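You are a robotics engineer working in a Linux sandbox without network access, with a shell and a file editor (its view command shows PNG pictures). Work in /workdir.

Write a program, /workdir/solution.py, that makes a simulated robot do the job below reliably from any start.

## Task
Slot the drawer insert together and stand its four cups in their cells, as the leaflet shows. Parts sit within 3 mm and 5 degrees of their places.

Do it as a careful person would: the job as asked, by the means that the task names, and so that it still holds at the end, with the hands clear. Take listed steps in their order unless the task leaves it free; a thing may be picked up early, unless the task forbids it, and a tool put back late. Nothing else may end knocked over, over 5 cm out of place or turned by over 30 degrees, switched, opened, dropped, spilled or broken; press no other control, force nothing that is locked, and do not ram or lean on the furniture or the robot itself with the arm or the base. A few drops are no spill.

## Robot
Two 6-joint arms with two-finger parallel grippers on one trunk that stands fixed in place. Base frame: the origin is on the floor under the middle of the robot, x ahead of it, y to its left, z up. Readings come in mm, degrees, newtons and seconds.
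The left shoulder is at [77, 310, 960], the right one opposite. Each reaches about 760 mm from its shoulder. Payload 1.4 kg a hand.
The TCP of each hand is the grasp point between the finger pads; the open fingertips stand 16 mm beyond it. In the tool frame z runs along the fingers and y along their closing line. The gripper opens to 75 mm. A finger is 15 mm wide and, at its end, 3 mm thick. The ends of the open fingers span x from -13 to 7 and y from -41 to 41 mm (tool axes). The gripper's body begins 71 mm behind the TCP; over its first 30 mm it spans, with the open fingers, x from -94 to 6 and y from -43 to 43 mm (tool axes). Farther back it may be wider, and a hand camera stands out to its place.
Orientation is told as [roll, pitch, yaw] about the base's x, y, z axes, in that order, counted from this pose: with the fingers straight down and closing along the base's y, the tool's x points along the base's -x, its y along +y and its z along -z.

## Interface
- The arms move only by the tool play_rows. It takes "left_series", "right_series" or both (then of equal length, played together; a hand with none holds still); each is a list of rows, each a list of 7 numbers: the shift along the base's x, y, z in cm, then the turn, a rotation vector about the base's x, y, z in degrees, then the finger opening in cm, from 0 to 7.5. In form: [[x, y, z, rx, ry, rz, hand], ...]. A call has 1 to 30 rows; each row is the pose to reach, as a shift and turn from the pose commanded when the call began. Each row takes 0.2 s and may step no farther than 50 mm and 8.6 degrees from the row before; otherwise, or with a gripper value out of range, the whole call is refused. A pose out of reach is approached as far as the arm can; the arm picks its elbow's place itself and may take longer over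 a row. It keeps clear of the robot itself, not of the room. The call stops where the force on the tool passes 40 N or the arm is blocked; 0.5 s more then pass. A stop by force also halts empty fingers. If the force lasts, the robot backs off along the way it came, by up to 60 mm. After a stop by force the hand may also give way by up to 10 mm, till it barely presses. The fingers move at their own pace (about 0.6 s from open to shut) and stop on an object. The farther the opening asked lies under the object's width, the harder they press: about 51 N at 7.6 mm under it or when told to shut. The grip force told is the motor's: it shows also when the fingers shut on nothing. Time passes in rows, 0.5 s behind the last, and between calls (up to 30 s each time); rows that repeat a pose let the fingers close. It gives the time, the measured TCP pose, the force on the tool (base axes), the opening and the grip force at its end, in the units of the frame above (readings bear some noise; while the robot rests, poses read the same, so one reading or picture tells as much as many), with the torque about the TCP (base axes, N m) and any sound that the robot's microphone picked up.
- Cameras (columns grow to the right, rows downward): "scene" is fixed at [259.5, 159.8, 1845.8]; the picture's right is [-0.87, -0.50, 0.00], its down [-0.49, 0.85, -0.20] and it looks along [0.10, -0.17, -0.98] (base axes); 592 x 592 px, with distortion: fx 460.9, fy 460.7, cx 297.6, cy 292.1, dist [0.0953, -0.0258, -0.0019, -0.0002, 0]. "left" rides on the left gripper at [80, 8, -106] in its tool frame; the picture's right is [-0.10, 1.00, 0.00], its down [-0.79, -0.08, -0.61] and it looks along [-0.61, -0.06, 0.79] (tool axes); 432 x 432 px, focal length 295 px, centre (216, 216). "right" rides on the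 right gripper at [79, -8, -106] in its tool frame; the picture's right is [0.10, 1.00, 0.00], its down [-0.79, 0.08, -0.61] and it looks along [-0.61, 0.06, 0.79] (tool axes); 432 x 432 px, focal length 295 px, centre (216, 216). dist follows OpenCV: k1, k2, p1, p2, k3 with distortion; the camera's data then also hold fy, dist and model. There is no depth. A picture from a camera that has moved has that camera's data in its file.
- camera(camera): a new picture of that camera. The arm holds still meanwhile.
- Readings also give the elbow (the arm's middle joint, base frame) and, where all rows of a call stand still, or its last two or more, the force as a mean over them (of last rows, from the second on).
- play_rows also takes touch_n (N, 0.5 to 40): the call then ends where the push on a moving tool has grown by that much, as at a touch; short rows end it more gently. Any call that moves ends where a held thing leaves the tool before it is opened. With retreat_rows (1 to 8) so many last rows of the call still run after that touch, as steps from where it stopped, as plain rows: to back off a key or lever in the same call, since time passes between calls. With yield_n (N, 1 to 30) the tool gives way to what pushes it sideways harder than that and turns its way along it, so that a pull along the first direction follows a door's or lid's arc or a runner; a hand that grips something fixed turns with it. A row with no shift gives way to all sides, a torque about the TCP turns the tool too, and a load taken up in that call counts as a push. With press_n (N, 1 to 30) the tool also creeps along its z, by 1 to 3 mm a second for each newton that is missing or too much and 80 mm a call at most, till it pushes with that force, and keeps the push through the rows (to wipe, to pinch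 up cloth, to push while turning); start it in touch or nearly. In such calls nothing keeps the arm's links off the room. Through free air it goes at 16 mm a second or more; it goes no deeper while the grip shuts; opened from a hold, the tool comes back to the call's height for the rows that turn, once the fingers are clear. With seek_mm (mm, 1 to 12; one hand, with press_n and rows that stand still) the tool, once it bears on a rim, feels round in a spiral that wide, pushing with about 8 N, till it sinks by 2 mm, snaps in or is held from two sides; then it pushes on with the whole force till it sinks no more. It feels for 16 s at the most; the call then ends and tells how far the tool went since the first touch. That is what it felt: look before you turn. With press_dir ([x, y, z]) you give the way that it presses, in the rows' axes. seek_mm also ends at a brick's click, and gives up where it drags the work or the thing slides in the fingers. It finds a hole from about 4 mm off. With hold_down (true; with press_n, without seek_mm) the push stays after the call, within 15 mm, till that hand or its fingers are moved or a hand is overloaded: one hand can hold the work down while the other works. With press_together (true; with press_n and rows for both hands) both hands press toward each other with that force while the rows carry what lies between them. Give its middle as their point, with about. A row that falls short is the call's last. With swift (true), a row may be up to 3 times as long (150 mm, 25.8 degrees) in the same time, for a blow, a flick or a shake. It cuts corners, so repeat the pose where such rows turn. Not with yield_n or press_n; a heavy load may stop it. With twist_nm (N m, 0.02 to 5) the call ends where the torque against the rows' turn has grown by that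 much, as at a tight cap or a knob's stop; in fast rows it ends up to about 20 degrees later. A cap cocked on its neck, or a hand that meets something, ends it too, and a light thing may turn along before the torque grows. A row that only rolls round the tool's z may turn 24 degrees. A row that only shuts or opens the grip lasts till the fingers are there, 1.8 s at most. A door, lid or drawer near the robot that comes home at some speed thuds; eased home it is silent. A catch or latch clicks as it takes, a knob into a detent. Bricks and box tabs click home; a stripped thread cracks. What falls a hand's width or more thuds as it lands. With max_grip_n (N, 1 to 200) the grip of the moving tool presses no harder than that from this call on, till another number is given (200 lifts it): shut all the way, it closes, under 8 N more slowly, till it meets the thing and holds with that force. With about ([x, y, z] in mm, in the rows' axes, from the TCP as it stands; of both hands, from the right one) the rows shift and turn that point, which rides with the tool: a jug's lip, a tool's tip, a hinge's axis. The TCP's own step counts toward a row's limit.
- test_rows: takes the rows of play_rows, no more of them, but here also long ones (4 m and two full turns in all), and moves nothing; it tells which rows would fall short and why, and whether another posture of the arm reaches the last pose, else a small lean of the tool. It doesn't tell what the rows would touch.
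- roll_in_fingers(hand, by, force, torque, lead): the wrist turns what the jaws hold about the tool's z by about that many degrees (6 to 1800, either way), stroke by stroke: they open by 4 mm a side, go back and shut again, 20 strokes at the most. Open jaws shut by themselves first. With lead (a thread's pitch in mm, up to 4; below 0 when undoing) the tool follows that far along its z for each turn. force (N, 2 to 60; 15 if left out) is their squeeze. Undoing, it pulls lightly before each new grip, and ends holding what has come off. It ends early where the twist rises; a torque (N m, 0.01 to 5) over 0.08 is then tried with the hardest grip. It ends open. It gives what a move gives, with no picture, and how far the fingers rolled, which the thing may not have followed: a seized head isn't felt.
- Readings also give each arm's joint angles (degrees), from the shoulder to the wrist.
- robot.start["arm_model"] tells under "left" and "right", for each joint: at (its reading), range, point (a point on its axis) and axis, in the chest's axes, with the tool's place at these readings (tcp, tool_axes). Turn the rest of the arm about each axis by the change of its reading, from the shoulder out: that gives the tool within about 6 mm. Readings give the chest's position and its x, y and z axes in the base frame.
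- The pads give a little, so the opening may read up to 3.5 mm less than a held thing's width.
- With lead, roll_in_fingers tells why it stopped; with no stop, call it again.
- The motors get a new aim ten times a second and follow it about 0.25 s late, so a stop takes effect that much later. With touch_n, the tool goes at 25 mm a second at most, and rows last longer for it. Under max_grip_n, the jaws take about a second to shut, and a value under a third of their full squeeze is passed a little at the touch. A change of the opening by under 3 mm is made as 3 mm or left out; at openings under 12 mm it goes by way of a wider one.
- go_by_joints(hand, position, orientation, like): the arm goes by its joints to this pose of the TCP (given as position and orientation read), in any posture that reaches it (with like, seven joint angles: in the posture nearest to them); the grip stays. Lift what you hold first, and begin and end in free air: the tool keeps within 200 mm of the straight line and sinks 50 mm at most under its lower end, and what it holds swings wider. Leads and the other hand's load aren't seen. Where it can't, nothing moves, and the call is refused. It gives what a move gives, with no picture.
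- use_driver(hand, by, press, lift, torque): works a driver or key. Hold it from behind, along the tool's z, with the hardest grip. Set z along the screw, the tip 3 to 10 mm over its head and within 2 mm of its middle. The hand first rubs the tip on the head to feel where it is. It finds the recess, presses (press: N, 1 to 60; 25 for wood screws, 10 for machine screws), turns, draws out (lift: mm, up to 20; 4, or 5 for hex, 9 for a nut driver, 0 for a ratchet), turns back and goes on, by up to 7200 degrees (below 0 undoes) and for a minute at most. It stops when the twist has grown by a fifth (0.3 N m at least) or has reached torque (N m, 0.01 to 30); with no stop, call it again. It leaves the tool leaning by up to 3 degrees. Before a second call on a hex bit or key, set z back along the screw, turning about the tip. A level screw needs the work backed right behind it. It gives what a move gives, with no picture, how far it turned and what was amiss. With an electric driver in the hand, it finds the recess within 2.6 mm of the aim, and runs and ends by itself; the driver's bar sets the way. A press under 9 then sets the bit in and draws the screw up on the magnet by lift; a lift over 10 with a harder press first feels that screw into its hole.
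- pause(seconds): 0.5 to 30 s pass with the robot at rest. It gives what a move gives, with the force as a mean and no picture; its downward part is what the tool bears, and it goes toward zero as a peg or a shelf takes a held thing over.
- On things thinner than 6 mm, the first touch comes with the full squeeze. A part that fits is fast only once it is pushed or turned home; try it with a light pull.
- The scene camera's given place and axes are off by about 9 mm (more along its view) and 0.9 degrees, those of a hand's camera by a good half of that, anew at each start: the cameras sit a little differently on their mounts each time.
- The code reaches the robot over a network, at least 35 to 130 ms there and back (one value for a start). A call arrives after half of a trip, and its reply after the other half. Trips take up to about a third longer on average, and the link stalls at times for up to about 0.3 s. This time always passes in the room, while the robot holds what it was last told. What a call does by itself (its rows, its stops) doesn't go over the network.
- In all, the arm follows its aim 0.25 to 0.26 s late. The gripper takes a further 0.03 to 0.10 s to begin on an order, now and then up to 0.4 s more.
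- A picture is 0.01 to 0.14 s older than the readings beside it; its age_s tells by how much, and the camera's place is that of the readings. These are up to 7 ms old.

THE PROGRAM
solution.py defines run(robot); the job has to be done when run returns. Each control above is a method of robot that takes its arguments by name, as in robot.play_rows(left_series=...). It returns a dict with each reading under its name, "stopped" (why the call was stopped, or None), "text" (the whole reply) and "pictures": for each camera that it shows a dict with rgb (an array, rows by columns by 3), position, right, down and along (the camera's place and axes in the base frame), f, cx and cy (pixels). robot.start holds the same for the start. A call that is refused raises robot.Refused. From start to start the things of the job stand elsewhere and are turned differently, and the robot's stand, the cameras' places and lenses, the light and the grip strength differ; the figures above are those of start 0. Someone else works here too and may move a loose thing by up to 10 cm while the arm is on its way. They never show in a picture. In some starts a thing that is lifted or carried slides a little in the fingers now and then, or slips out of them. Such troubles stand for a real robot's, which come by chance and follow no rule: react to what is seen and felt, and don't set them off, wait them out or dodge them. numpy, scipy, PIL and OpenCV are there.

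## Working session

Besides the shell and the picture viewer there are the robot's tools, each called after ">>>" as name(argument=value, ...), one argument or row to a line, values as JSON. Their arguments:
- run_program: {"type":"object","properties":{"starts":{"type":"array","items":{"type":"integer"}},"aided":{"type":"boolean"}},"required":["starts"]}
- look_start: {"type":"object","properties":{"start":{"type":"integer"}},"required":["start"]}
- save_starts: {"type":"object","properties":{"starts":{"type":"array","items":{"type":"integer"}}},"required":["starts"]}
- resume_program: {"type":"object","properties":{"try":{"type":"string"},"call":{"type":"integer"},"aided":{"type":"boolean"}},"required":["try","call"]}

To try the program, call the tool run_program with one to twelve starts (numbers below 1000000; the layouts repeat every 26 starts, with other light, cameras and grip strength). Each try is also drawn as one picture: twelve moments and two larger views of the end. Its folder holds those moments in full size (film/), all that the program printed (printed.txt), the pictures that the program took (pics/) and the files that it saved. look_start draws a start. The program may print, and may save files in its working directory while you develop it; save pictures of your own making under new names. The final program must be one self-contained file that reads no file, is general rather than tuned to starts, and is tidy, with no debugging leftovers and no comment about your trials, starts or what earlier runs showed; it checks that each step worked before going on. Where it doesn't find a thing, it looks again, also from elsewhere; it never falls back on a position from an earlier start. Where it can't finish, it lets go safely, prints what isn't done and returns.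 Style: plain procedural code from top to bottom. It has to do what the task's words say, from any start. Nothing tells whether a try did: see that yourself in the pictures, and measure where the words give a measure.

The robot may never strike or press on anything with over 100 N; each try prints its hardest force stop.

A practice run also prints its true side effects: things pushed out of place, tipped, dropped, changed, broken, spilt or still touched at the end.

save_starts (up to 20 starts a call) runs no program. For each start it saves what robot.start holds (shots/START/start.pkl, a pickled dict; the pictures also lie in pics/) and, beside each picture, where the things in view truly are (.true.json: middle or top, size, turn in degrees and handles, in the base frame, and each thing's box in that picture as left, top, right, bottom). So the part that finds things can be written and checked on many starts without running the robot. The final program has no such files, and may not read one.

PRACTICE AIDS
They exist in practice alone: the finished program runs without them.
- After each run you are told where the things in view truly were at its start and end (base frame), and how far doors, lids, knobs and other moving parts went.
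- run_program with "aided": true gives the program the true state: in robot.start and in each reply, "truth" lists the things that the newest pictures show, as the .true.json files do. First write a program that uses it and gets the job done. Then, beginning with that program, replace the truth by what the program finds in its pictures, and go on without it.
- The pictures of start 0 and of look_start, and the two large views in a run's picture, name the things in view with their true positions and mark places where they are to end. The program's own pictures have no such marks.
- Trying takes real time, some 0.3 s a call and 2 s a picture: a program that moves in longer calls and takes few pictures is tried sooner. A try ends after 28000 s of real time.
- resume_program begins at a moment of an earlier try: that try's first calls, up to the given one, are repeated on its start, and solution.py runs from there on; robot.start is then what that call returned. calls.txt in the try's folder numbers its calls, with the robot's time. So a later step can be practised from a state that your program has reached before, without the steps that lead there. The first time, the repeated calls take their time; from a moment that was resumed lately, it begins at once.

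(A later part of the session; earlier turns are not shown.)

View /workdir/pics/m.png

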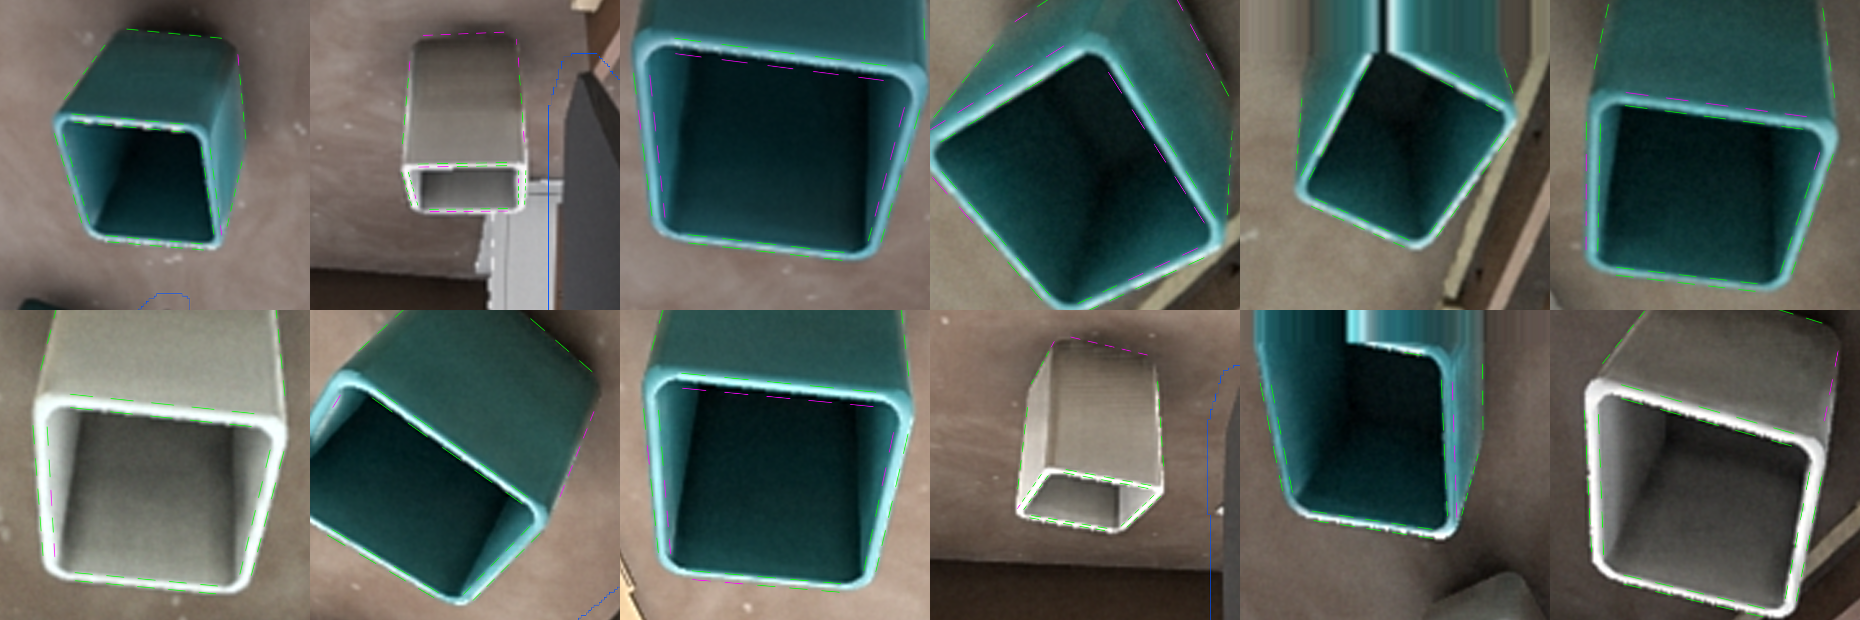

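View /workdir/pics/h.png

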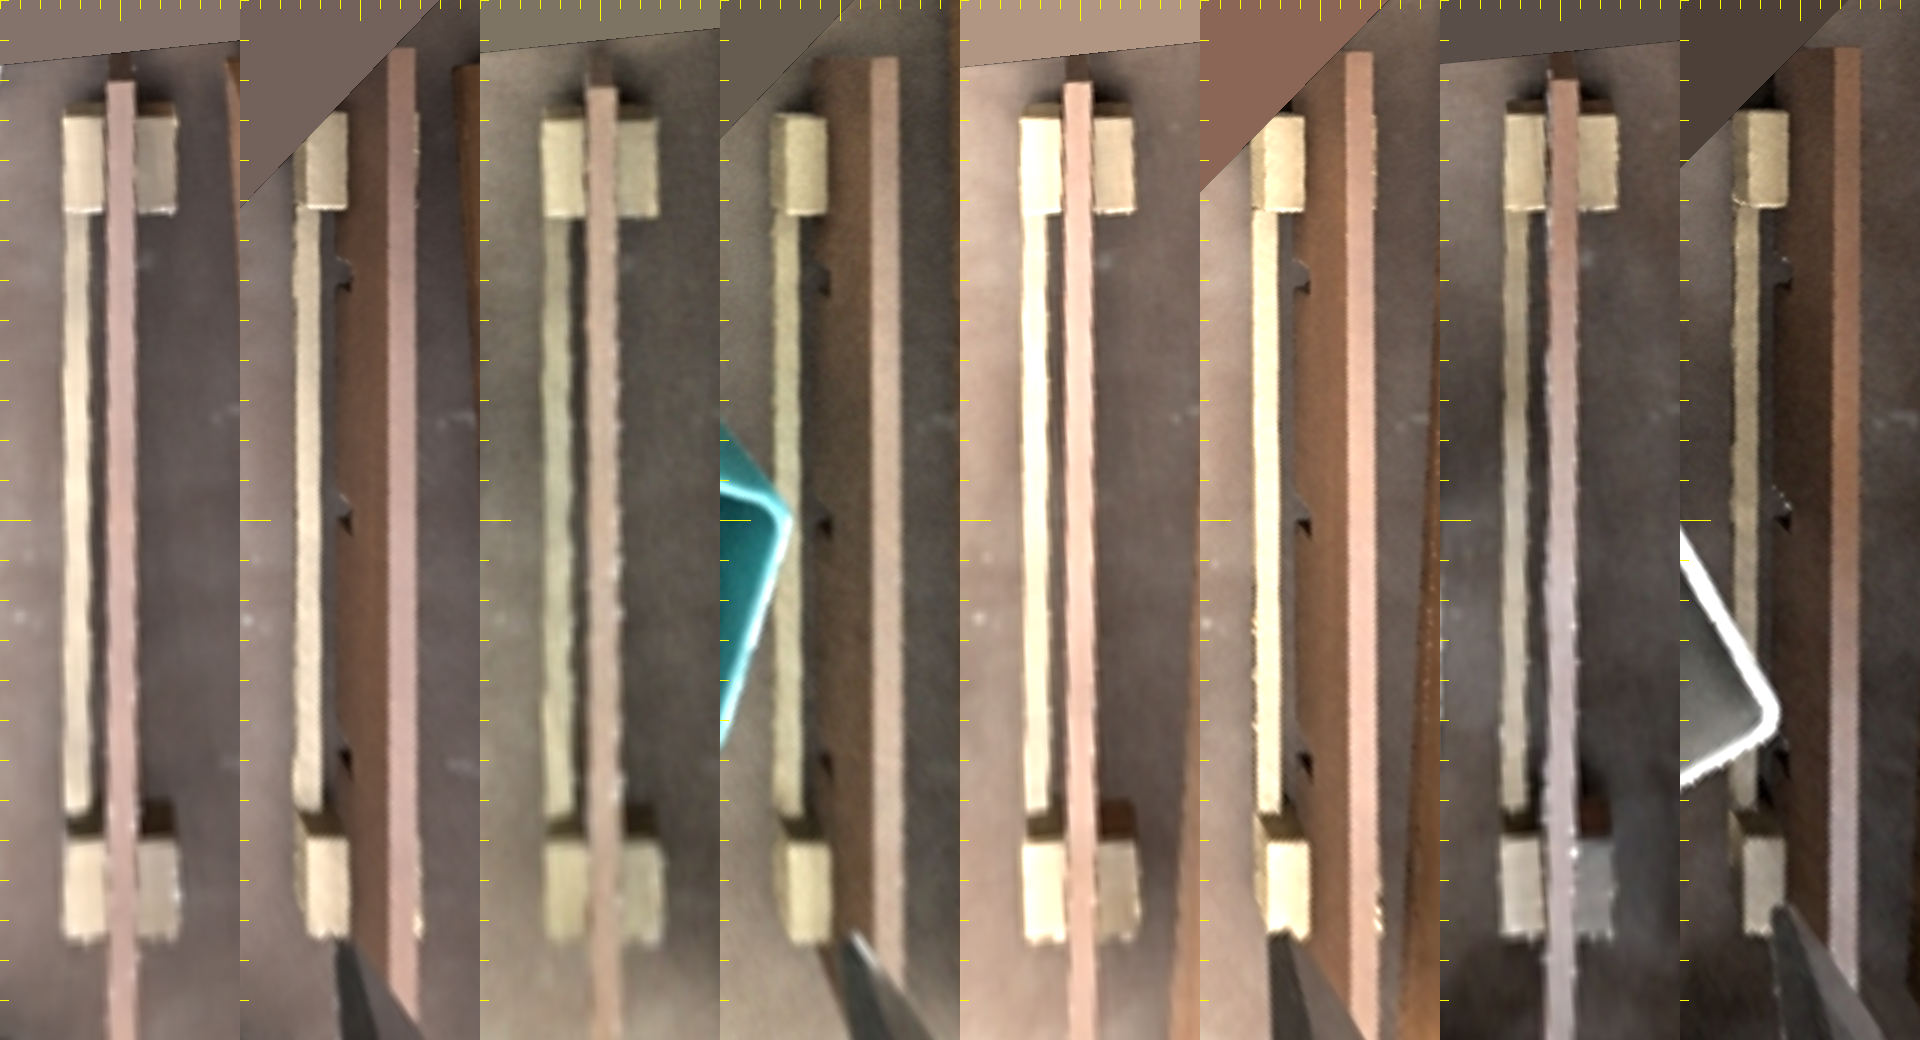

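```bash
cd /workdir && wc -l src/*.py dev/*.py && cat src/a_geom.py src/b_shapes.py src/c_state.py
```

```text
  129 src/a_geom.py
  108 src/b_shapes.py
  151 src/c_state.py
  247 src/d_vision.py
  146 src/e_motion.py
   85 src/f_find.py
   36 src/z_dev.py
   12 dev/a1.py
   24 dev/a2.py
   21 dev/a3.py
   62 dev/base.py
   10 dev/build.py
   20 dev/e1.py
   20 dev/e2.py
   23 dev/kin.py
   14 dev/lib.py
   19 dev/m1.py
   45 dev/m2.py
   12 dev/mt.py
   32 dev/replay.py
   17 dev/t1.py
   38 dev/t2.py
   32 dev/t3.py
   35 dev/t4.py
   16 dev/t5.py
  180 dev/v1.py
   18 dev/views.py
   25 dev/vis0.py
   51 dev/x1.py
   20 dev/x2.py
   77 dev/x3.py
   25 dev/x4.py
 1750 total
"""Slot the drawer insert together and stand its four cups in their cells.

One Kalman filter holds the true poses of both arms, the cameras and all parts. It is fed by
fitting the parts' edges to the pictures. While one hand works, the other one watches.
Lengths are in mm, angles in degrees, poses are 4 x 4 matrices in the base frame.
"""
import cv2
import numpy as np
from numpy.linalg import inv, norm
from scipy.ndimage import maximum_filter1d
from scipy.spatial.transform import Rotation

HANDS = ("left", "right")
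SIDE = {"left": 1, "right": -1}
OTHER = {"left": "right", "right": "left"}


class GiveUp(Exception):
    """A step cannot be finished."""


# ---------------------------------------------------------------- geometry

def turn(vector):
    return cv2.Rodrigues(np.radians(np.asarray(vector, float)))[0]


def turn_vector(R):
    return Rotation.from_matrix(R).as_rotvec(degrees=True)


def pose(p=(0, 0, 0), r=(0, 0, 0)):
    T = np.eye(4)
    T[:3, 3] = p
    T[:3, :3] = r if np.ndim(r) == 2 else turn(r)
    return T


def carry(T, points):
    return np.asarray(points, float) @ T[:3, :3].T + T[:3, 3]


def difference(A, B):
    """Shift and turn that lead from A to B, in A's axes."""
    D = inv(A) @ B
    return np.r_[D[:3, 3], turn_vector(D[:3, :3])]


def between(A, B, share):
    d = difference(A, B) * share
    return A @ pose(d[:3], d[3:])


def raised(T, height):
    return pose([0, 0, height]) @ T


def heading(T):
    return np.degrees(np.arctan2(T[1, 0], T[0, 0]))


def wrap(angle, period=360):
    return (angle + period / 2) % period - period / 2


def tool_pose(p, yaw, lean):
    """Fingers down, leaning forward by lean, with forward turned by yaw from the base's x."""
    return pose(p, turn([0, 0, yaw]) @ turn([0, 180 - lean, 0]))


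def corners(box):
    return np.array([[x, y, z] for x in box[:2] for y in box[2:4] for z in box[4:]], float)


# ---------------------------------------------------------------- arm kinematics

AXES = np.array([[0, 0, 1], [0, 1, 0], [0, 1, 0], [0, 1, 0], [-1, 0, 0], [0, 0, 1]], float)
LINKS = np.array([[20, 0, 0], [0, 0, 264], [-60, 0, 245], [0, 0, 74], [0, 0, 0], [44, 0, 166.3]])
UPPER_ARM, FOREARM, ELBOW_ZERO = 264.0, 252.24, 13.76
JOINT_LOW = np.array([-120, -80, 24, -84, -82, -113])
JOINT_HIGH = np.array([120, 112, 168, 85, 82, 113])


def shoulder_axis(hand):
    return np.array([60.0, 300 * SIDE[hand], 960])


def chain(hand, q):
    """Joint axes, a point on each, and the tool's pose."""
    R, p, axes, points = np.eye(3), shoulder_axis(hand), [], []
    for axis, link, angle in zip(AXES, LINKS, q):
        axes.append(R @ axis)
        points.append(p)
        R = R @ turn(axis * angle)
        p = p + R @ link
    return np.array(axes), np.array(points), pose(p, R)


def solve_joints(hand, T):
    """Joint angles for a tool pose, and the distance from the shoulder to the wrist."""
    x, z = T[:3, 0], T[:3, 2]
    wrist = carry(T, -LINKS[5]) - shoulder_axis(hand)
    swing = np.arctan2(wrist[1], wrist[0])
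    out = np.array([np.cos(swing), np.sin(swing), 0])
    across = np.array([-out[1], out[0], 0])
    link = np.array([z @ out, z[2]])
    link /= norm(link)
    end = np.array([norm(wrist[:2]) - LINKS[0, 0], wrist[2]]) - LINKS[3, 2] * link
    bend = np.arccos(np.clip((end @ end - UPPER_ARM ** 2 - FOREARM ** 2) / (2 * UPPER_ARM * FOREARM), -1, 1))
    lift = np.arctan2(*end) - np.arctan2(FOREARM * np.sin(bend), UPPER_ARM + FOREARM * np.cos(bend))
    hinge = np.cross(across, z)
    q = np.degrees([swing, lift, bend, np.arctan2(*link) % (2 * np.pi) - lift - bend,
                    np.arcsin(z @ across), np.arctan2(np.cross(hinge, x) @ z, hinge @ x)])
    return q + [0, 0, ELBOW_ZERO, -ELBOW_ZERO, 0, 0], norm(end)


def point_jacobian(hand, q, point=(0, 0, 0)):
    """Shift of a point on the tool, and the tool's turn, for one degree of each joint."""
    axes, points, T = chain(hand, q)
    return np.vstack([np.radians(np.cross(axes, carry(T, point) - points)).T, axes.T])


def wrist_load(hand, q):
    """Torque of the hand's weight about each joint (N m), for the three wrist joints only."""
    axes, points, T = chain(hand, q)
    torque = (np.cross(carry(T, [-35, 0, -100]) - points, [0, 0, -0.009]) * axes).sum(1)
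    return torque * [0, 0, 0, 1, 1, 1]


# ---------------------------------------------------------------- shapes

TABLE_Z, TABLE_EDGE = 740.0, 320.0
FRAME_X, FRAME_Y, FRAME_H, WALL, SHELL, FLOOR = 150, 130, 56, 12, 7, 6   # half sizes, then thicknesses
LONG_GROOVES, SHORT_GROOVES, BAR_X = (-60.5, 0, 60.5), (78, 15), -69.5
CUP, CUP_H, CUP_WALL, CUP_ROUND = 26, 66, 3, 6
BIRCH, CHERRY, WALNUT, TABLE_TOP = (240, 205, 145), (225, 145, 95), (120, 85, 65), (125, 98, 84)
CUP_COLOURS = {"white": (235, 230, 222), "teal": (50, 135, 135)}


def inside(boxes, points):
    p = points[:, None]
    return ((p > boxes[:, 0::2]) & (p < boxes[:, 1::2])).all(2).any(1)


def cut_up(a, b, step):
    """Middles and half spans of the pieces of a straight edge."""
    a, b = np.asarray(a, float), np.asarray(b, float)
    n = max(1, round(norm(b - a) / step))
    return [(a + (b - a) * (k + 0.5) / n, (b - a) * 0.4 / n) for k in range(n)]


def box_edges(boxes, step):
    """Pieces of all true edges of a union of boxes."""
    pieces = []
    for axis in range(3):
        order = [axis, (axis + 1) % 3, (axis + 2) % 3]
        back = np.argsort(order)
        cuts = np.unique(boxes[:, 2 * axis:2 * axis + 2])
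        middles = (cuts[1:] + cuts[:-1]) / 2
        for u, v in sorted({(b[2 * order[1] + i], b[2 * order[2] + j]) for b in boxes for i in (0, 1) for j in (0, 1)}):
            filled = np.array([inside(boxes, np.c_[middles, middles * 0 + u + du, middles * 0 + v + dv][:, back])
                               for du in (-0.05, 0.05) for dv in (-0.05, 0.05)]).T
            ends = [0, *(np.flatnonzero((filled[1:] != filled[:-1]).any(1)) + 1), len(middles)]
            for i, j in zip(ends, ends[1:]):
                if filled[i].sum() % 2:
                    pieces += cut_up(np.array([cuts[i], u, v])[back], np.array([cuts[j], u, v])[back], step)
    return pieces


def make_shape(boxes, colour, pieces=(), dark=(), radii=None):
    """Boxes hide what lies behind them; pieces of edges are looked for; dark boxes lie in shade."""
    pieces = np.array(pieces, float).reshape(-1, 2, 3)
    return {"boxes": np.array(boxes, float).reshape(-1, 6), "colour": np.log(colour),
            "middles": pieces[:, 0], "spans": pieces[:, 1], "dark": np.array(dark, float).reshape(-1, 6),
            "radii": np.zeros(len(pieces)) if radii is None else np.array(radii, float)}


def spaced(half, slots, width):
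    """The stretches of -half .. half that the slots leave standing."""
    ends = [-half, *[s + k * width / 2 for s in sorted(slots) for k in (-1, 1)], half]
    return list(zip(ends[::2], ends[1::2]))


def frame_shape():
    boxes, dark = [[-FRAME_X, FRAME_X, -FRAME_Y, FRAME_Y, 0, FLOOR]], []
    for s in (1, -1):
        end, end_shell = (sorted([s * FRAME_X, s * (FRAME_X - t)]) for t in (WALL, SHELL))
        side, side_shell = (sorted([s * FRAME_Y, s * (FRAME_Y - t)]) for t in (WALL, SHELL))
        boxes += [[*end_shell, -FRAME_Y, FRAME_Y, 0, FRAME_H], [-FRAME_X, FRAME_X, *side_shell, 0, FRAME_H]]
        boxes += [[*end, *part, 0, FRAME_H] for part in spaced(FRAME_Y, LONG_GROOVES, 6.6)]
        boxes += [[*part, *side, 0, FRAME_H] for part in spaced(FRAME_X, SHORT_GROOVES, 6.6)]
        dark += [[end[0] + 0.1, end[1] - 0.1, y - 3.4, y + 3.4, 0, FRAME_H - 0.1] for y in LONG_GROOVES]
        dark += [[x - 3.4, x + 3.4, side[0] + 0.1, side[1] - 0.1, 0, FRAME_H - 0.1] for x in SHORT_GROOVES]
    pieces = [(p, d) for p, d in box_edges(np.array(boxes, float), 14) if p[2] > 1 and norm(d) > 3.2]
    return make_shape(boxes, CHERRY, pieces, dark)


def board_shape(half, height, colour, top_slots, top_depth, bottom_slots, bottom_depth):
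    """A slotted board along x, standing on z = 0."""
    boxes = [[-half, half, -3, 3, bottom_depth, height - top_depth]]
    boxes += [[*part, -3, 3, bottom_depth, height] for part in spaced(half, top_slots, 7)]
    boxes += [[*part, -3, 3, 0, height - top_depth] for part in spaced(half, bottom_slots, 7)]
    shape = make_shape(boxes, colour, box_edges(np.array(boxes, float), 11))
    return {**shape, "half": half, "height": height, "slots": top_slots}


def cup_shape(colour):
    """A square cup with rounded corners; the upright edges carry the corners' radius."""
    a, b, c = CUP, CUP - CUP_WALL, CUP - CUP_ROUND
    boxes, pieces, radii = [[-b, b, -b, b, 0, CUP_WALL]], [], []
    for s in (1, -1):
        boxes += [[*sorted([s * a, s * b]), -b, b, 0, CUP_H], [-b, b, *sorted([s * a, s * b]), 0, CUP_H]]
    for k in range(4):
        R = turn([0, 0, 90 * k])
        for x, z in ((a, CUP_H), (b, CUP_H), (a, 0)):
            pieces += cut_up(R @ [x, -c, z], R @ [x, c, z], 8)
        radii += [0] * (len(pieces) - len(radii))
        pieces += cut_up(R @ [c, c, 4], R @ [c, c, CUP_H - 4], 10)
        radii += [CUP_ROUND] * (len(pieces) - len(radii))
    shape = make_shape(boxes, CUP_COLOURS[colour], pieces, [[-b - 0.1, b + 0.1, -b - 0.1, b + 0.1, 0, CUP_H - 0.1]], radii)
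    return {**shape, "height": CUP_H}


# Outlines of an open finger in the tool's axes, and rough solids of a finger and the gripper.
FINGER_LINES = [[(6.3, 39.1, 17.3), (9.7, 42.6, -17.4), (13.4, 53.9, -54.3)], [(4.7, 37.5, 18.6), (12, 37.5, -55.2)],
                [(-11.4, 37.5, 9.6), (-44, 37.5, -38.9)]]
FINGER = np.array([[5, 0, 17], [6, 2, 17], [-7, 0, 17], [-7, 2, 17], [13.5, 16.5, -55], [13, 0, -64], [14, 19, -66],
                   [-60, 0, -62], [-60, 19, -62]], float)
GRIPPER_BODY = corners([-94, 10, -48, 48, -110, -66])


def fingers_shape():
    pieces = [piece for line in FINGER_LINES for s in (1, -1) for a, b in zip(line, line[1:])
              for piece in cut_up(np.multiply(a, [1, s, 1]), np.multiply(b, [1, s, 1]), 5)]
    return make_shape([], (60, 60, 60), pieces)


# ---------------------------------------------------------------- the filter

now = {}      # the robot, its last readings, and the filter's mean "x" and covariance "P"
things = {}   # name -> parent, pose in the parent's frame, place in the filter, shape
arms = {}     # hand -> joint readings, commanded pose, opening, friction bands, place in the filter

PLAY = np.array([0.25, 0.1, 0.1, 0.15, 0.2, 0.2])   # slack between each motor and its link


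def add_unknowns(mean, sigma):
    n, k = len(now["x"]), len(mean)
    now["x"] = np.r_[now["x"], mean]
    now["P"] = np.pad(now["P"], (0, k))
    now["P"][n:, n:] = np.diag(np.square(sigma))
    return np.arange(n, n + k)


def put(name, parent, T, sigma, shape=None):
    """Enter a thing, or enter it anew, at pose T in its parent's frame with that uncertainty."""
    if name not in things:
        things[name] = {"slot": add_unknowns(np.zeros(6), np.zeros(6)), "shape": shape}
    things[name].update(parent=parent, pose=T)
    slot = things[name]["slot"]
    now["x"][slot] = now["P"][slot] = now["P"][:, slot] = 0
    loosen(name, sigma)


def attach(name, parent, sigma):
    """From now on the thing moves with another parent."""
    put(name, parent, inv(where(parent)) @ where(name), sigma)


def loosen(name, sigma):
    slot = things[name]["slot"]
    now["P"][slot, slot] += np.square(sigma)


def true_joints(hand, q, x):
    offset, play, give = x[arms[hand]["slot"]].reshape(3, 6)
    return q + offset + play + give * wrist_load(hand, q)


def true_tool(hand, q, x):
    mount, tool = (x[things[name]["slot"]] for name in (hand + " mount", hand))
    centre = pose(shoulder_axis(hand))
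    return (centre @ pose(mount[:3], mount[3:]) @ inv(centre) @ chain(hand, true_joints(hand, q, x))[2]
            @ pose(tool[:3], tool[3:]))


def where(name, x=None):
    """The true pose of a thing, as far as it is known."""
    x = now["x"] if x is None else x
    if name is None:
        return np.eye(4)
    if name in HANDS:
        return true_tool(name, arms[name]["q"], x)
    thing = things[name]
    d = x[thing["slot"]]
    return where(thing["parent"], x) @ thing["pose"] @ pose(d[:3], d[3:])


def unknowns_of(name):
    if name is None:
        return []
    if name in HANDS:
        return [*things[name]["slot"], *things[name + " mount"]["slot"], *arms[name]["slot"]]
    return [*things[name]["slot"], *unknowns_of(things[name]["parent"])]


def sensitivity(name, seen_from):
    """How a thing's pose, as seen from another one, changes with each unknown."""
    x = now["x"]
    H = np.zeros((6, len(x)))
    back = inv(where(name)) @ where(seen_from)
    for i in set(unknowns_of(name)) ^ set(unknowns_of(seen_from)):
        y = x.copy()
        y[i] += 0.01
        D = back @ inv(where(seen_from, y)) @ where(name, y)
        H[:, i] = np.r_[D[:3, 3], np.degrees([D[2, 1], D[0, 2], D[1, 0]])] / 0.01
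    return H


def joints_for(hand, T):
    """The joint readings at which the tool truly is at T, and the arm's stretch there."""
    aim = T
    for _ in range(4):
        q, stretch = solve_joints(hand, aim)
        aim = chain(hand, q)[2] @ inv(true_tool(hand, q, now["x"])) @ T
    return q, stretch


def read_pose(reply, hand):
    R = Rotation.from_euler("xyz", reply[hand + "_orientation"], degrees=True).as_matrix()
    return pose(reply[hand + "_position"], R @ np.diag([-1.0, 1, -1]))


def read_joints(reply, hand):
    """Joint angles, made finer with the help of the position reading."""
    told = np.delete(reply[hand + "_joint angles"], 2)
    s = SIDE[hand]
    q = told * [-s, 1, 1, 1, s, -s] - [0, 0, 0, 0, 90 * s, 0]
    J = point_jacobian(hand, q)[:3]
    miss = reply[hand + "_position"] - chain(hand, q)[2][:3, 3]
    return q + J.T @ np.linalg.solve(J @ J.T + 9 * np.eye(3), miss)


def take_readings(reply):
    """Follow the arms; the more one has moved, the less sure its true pose is."""
    now["reply"] = {**now["reply"], **reply}
    for hand in HANDS:
        arm = arms[hand]
        q = read_joints(now["reply"], hand)
        step = q - arm["q"]
        arm.update(q=q, gap=now["reply"][hand + "_finger_gap"])
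        play = arm["slot"][6:12]
        kept = np.exp(-np.maximum(np.abs(step) - 0.04, 0) / (2 * PLAY))
        now["x"][play] = kept * now["x"][play] - (1 - kept) * np.sign(step) * PLAY * [0.8, 0, 0, 0, 0.5, 0.3]
        now["P"][play] *= kept[:, None]
        now["P"][:, play] *= kept
        now["P"][play, play] += (1 - kept ** 2) * (0.8 * PLAY) ** 2
        tool = things[hand]["slot"]
        kept = np.exp(-norm(step) / 60)
        now["x"][tool] *= kept
        now["P"][tool] *= kept
        now["P"][:, tool] *= kept
        loosen(hand, np.sqrt(1 - kept ** 2) * np.array([1.2, 1.2, 1.2, 0.35, 0.35, 0.35]))


def camera_pose(picture):
    u, _, v = np.linalg.svd(np.array([picture["right"], picture["down"], picture["along"]]).T)
    return pose(picture["position"], u @ v)


def begin(robot):
    start = robot.start
    things.clear()
    arms.clear()
    now.update(robot=robot, reply=dict(start), x=np.zeros(0), P=np.zeros((0, 0)), random=np.random.default_rng(0))
    for hand in HANDS:
        slot = add_unknowns([0] * 12 + [0, 0, 0, 1, 1, 1], [1.2, 1.2, 1.5, 2.2, 1.8, 2.2, *PLAY, 0, 0, 0, 0.8, 1, 1.5])
        arms[hand] = {"slot": slot, "q": read_joints(start, hand), "command": read_pose(start, hand),
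                      "gap": start[hand + "_finger_gap"], "opening": 75.0, "band": FRICTION.copy(), "holds": None}
        put(hand + " mount", None, np.eye(4), [4, 4, 4, 0.5, 0.5, 0.5])
        put(hand, None, np.eye(4), [1.2, 1.2, 1.2, 0.35, 0.35, 0.35])
        put(hand + " camera", hand, inv(read_pose(start, hand)) @ camera_pose(start["pictures"][hand]),
            [3.5, 3.5, 7, 0.45, 0.5, 0.45])
        put(hand + " fingers", hand, np.eye(4), np.zeros(6), fingers_shape())
    put("scene camera", None, camera_pose(start["pictures"]["scene"]), [6, 6, 13, 0.7, 0.7, 0.7])
    put("table", None, pose([0, 0, TABLE_Z]), np.zeros(6), make_shape([TABLE_EDGE, 1100, -1500, 700, -30, 0], TABLE_TOP))
```

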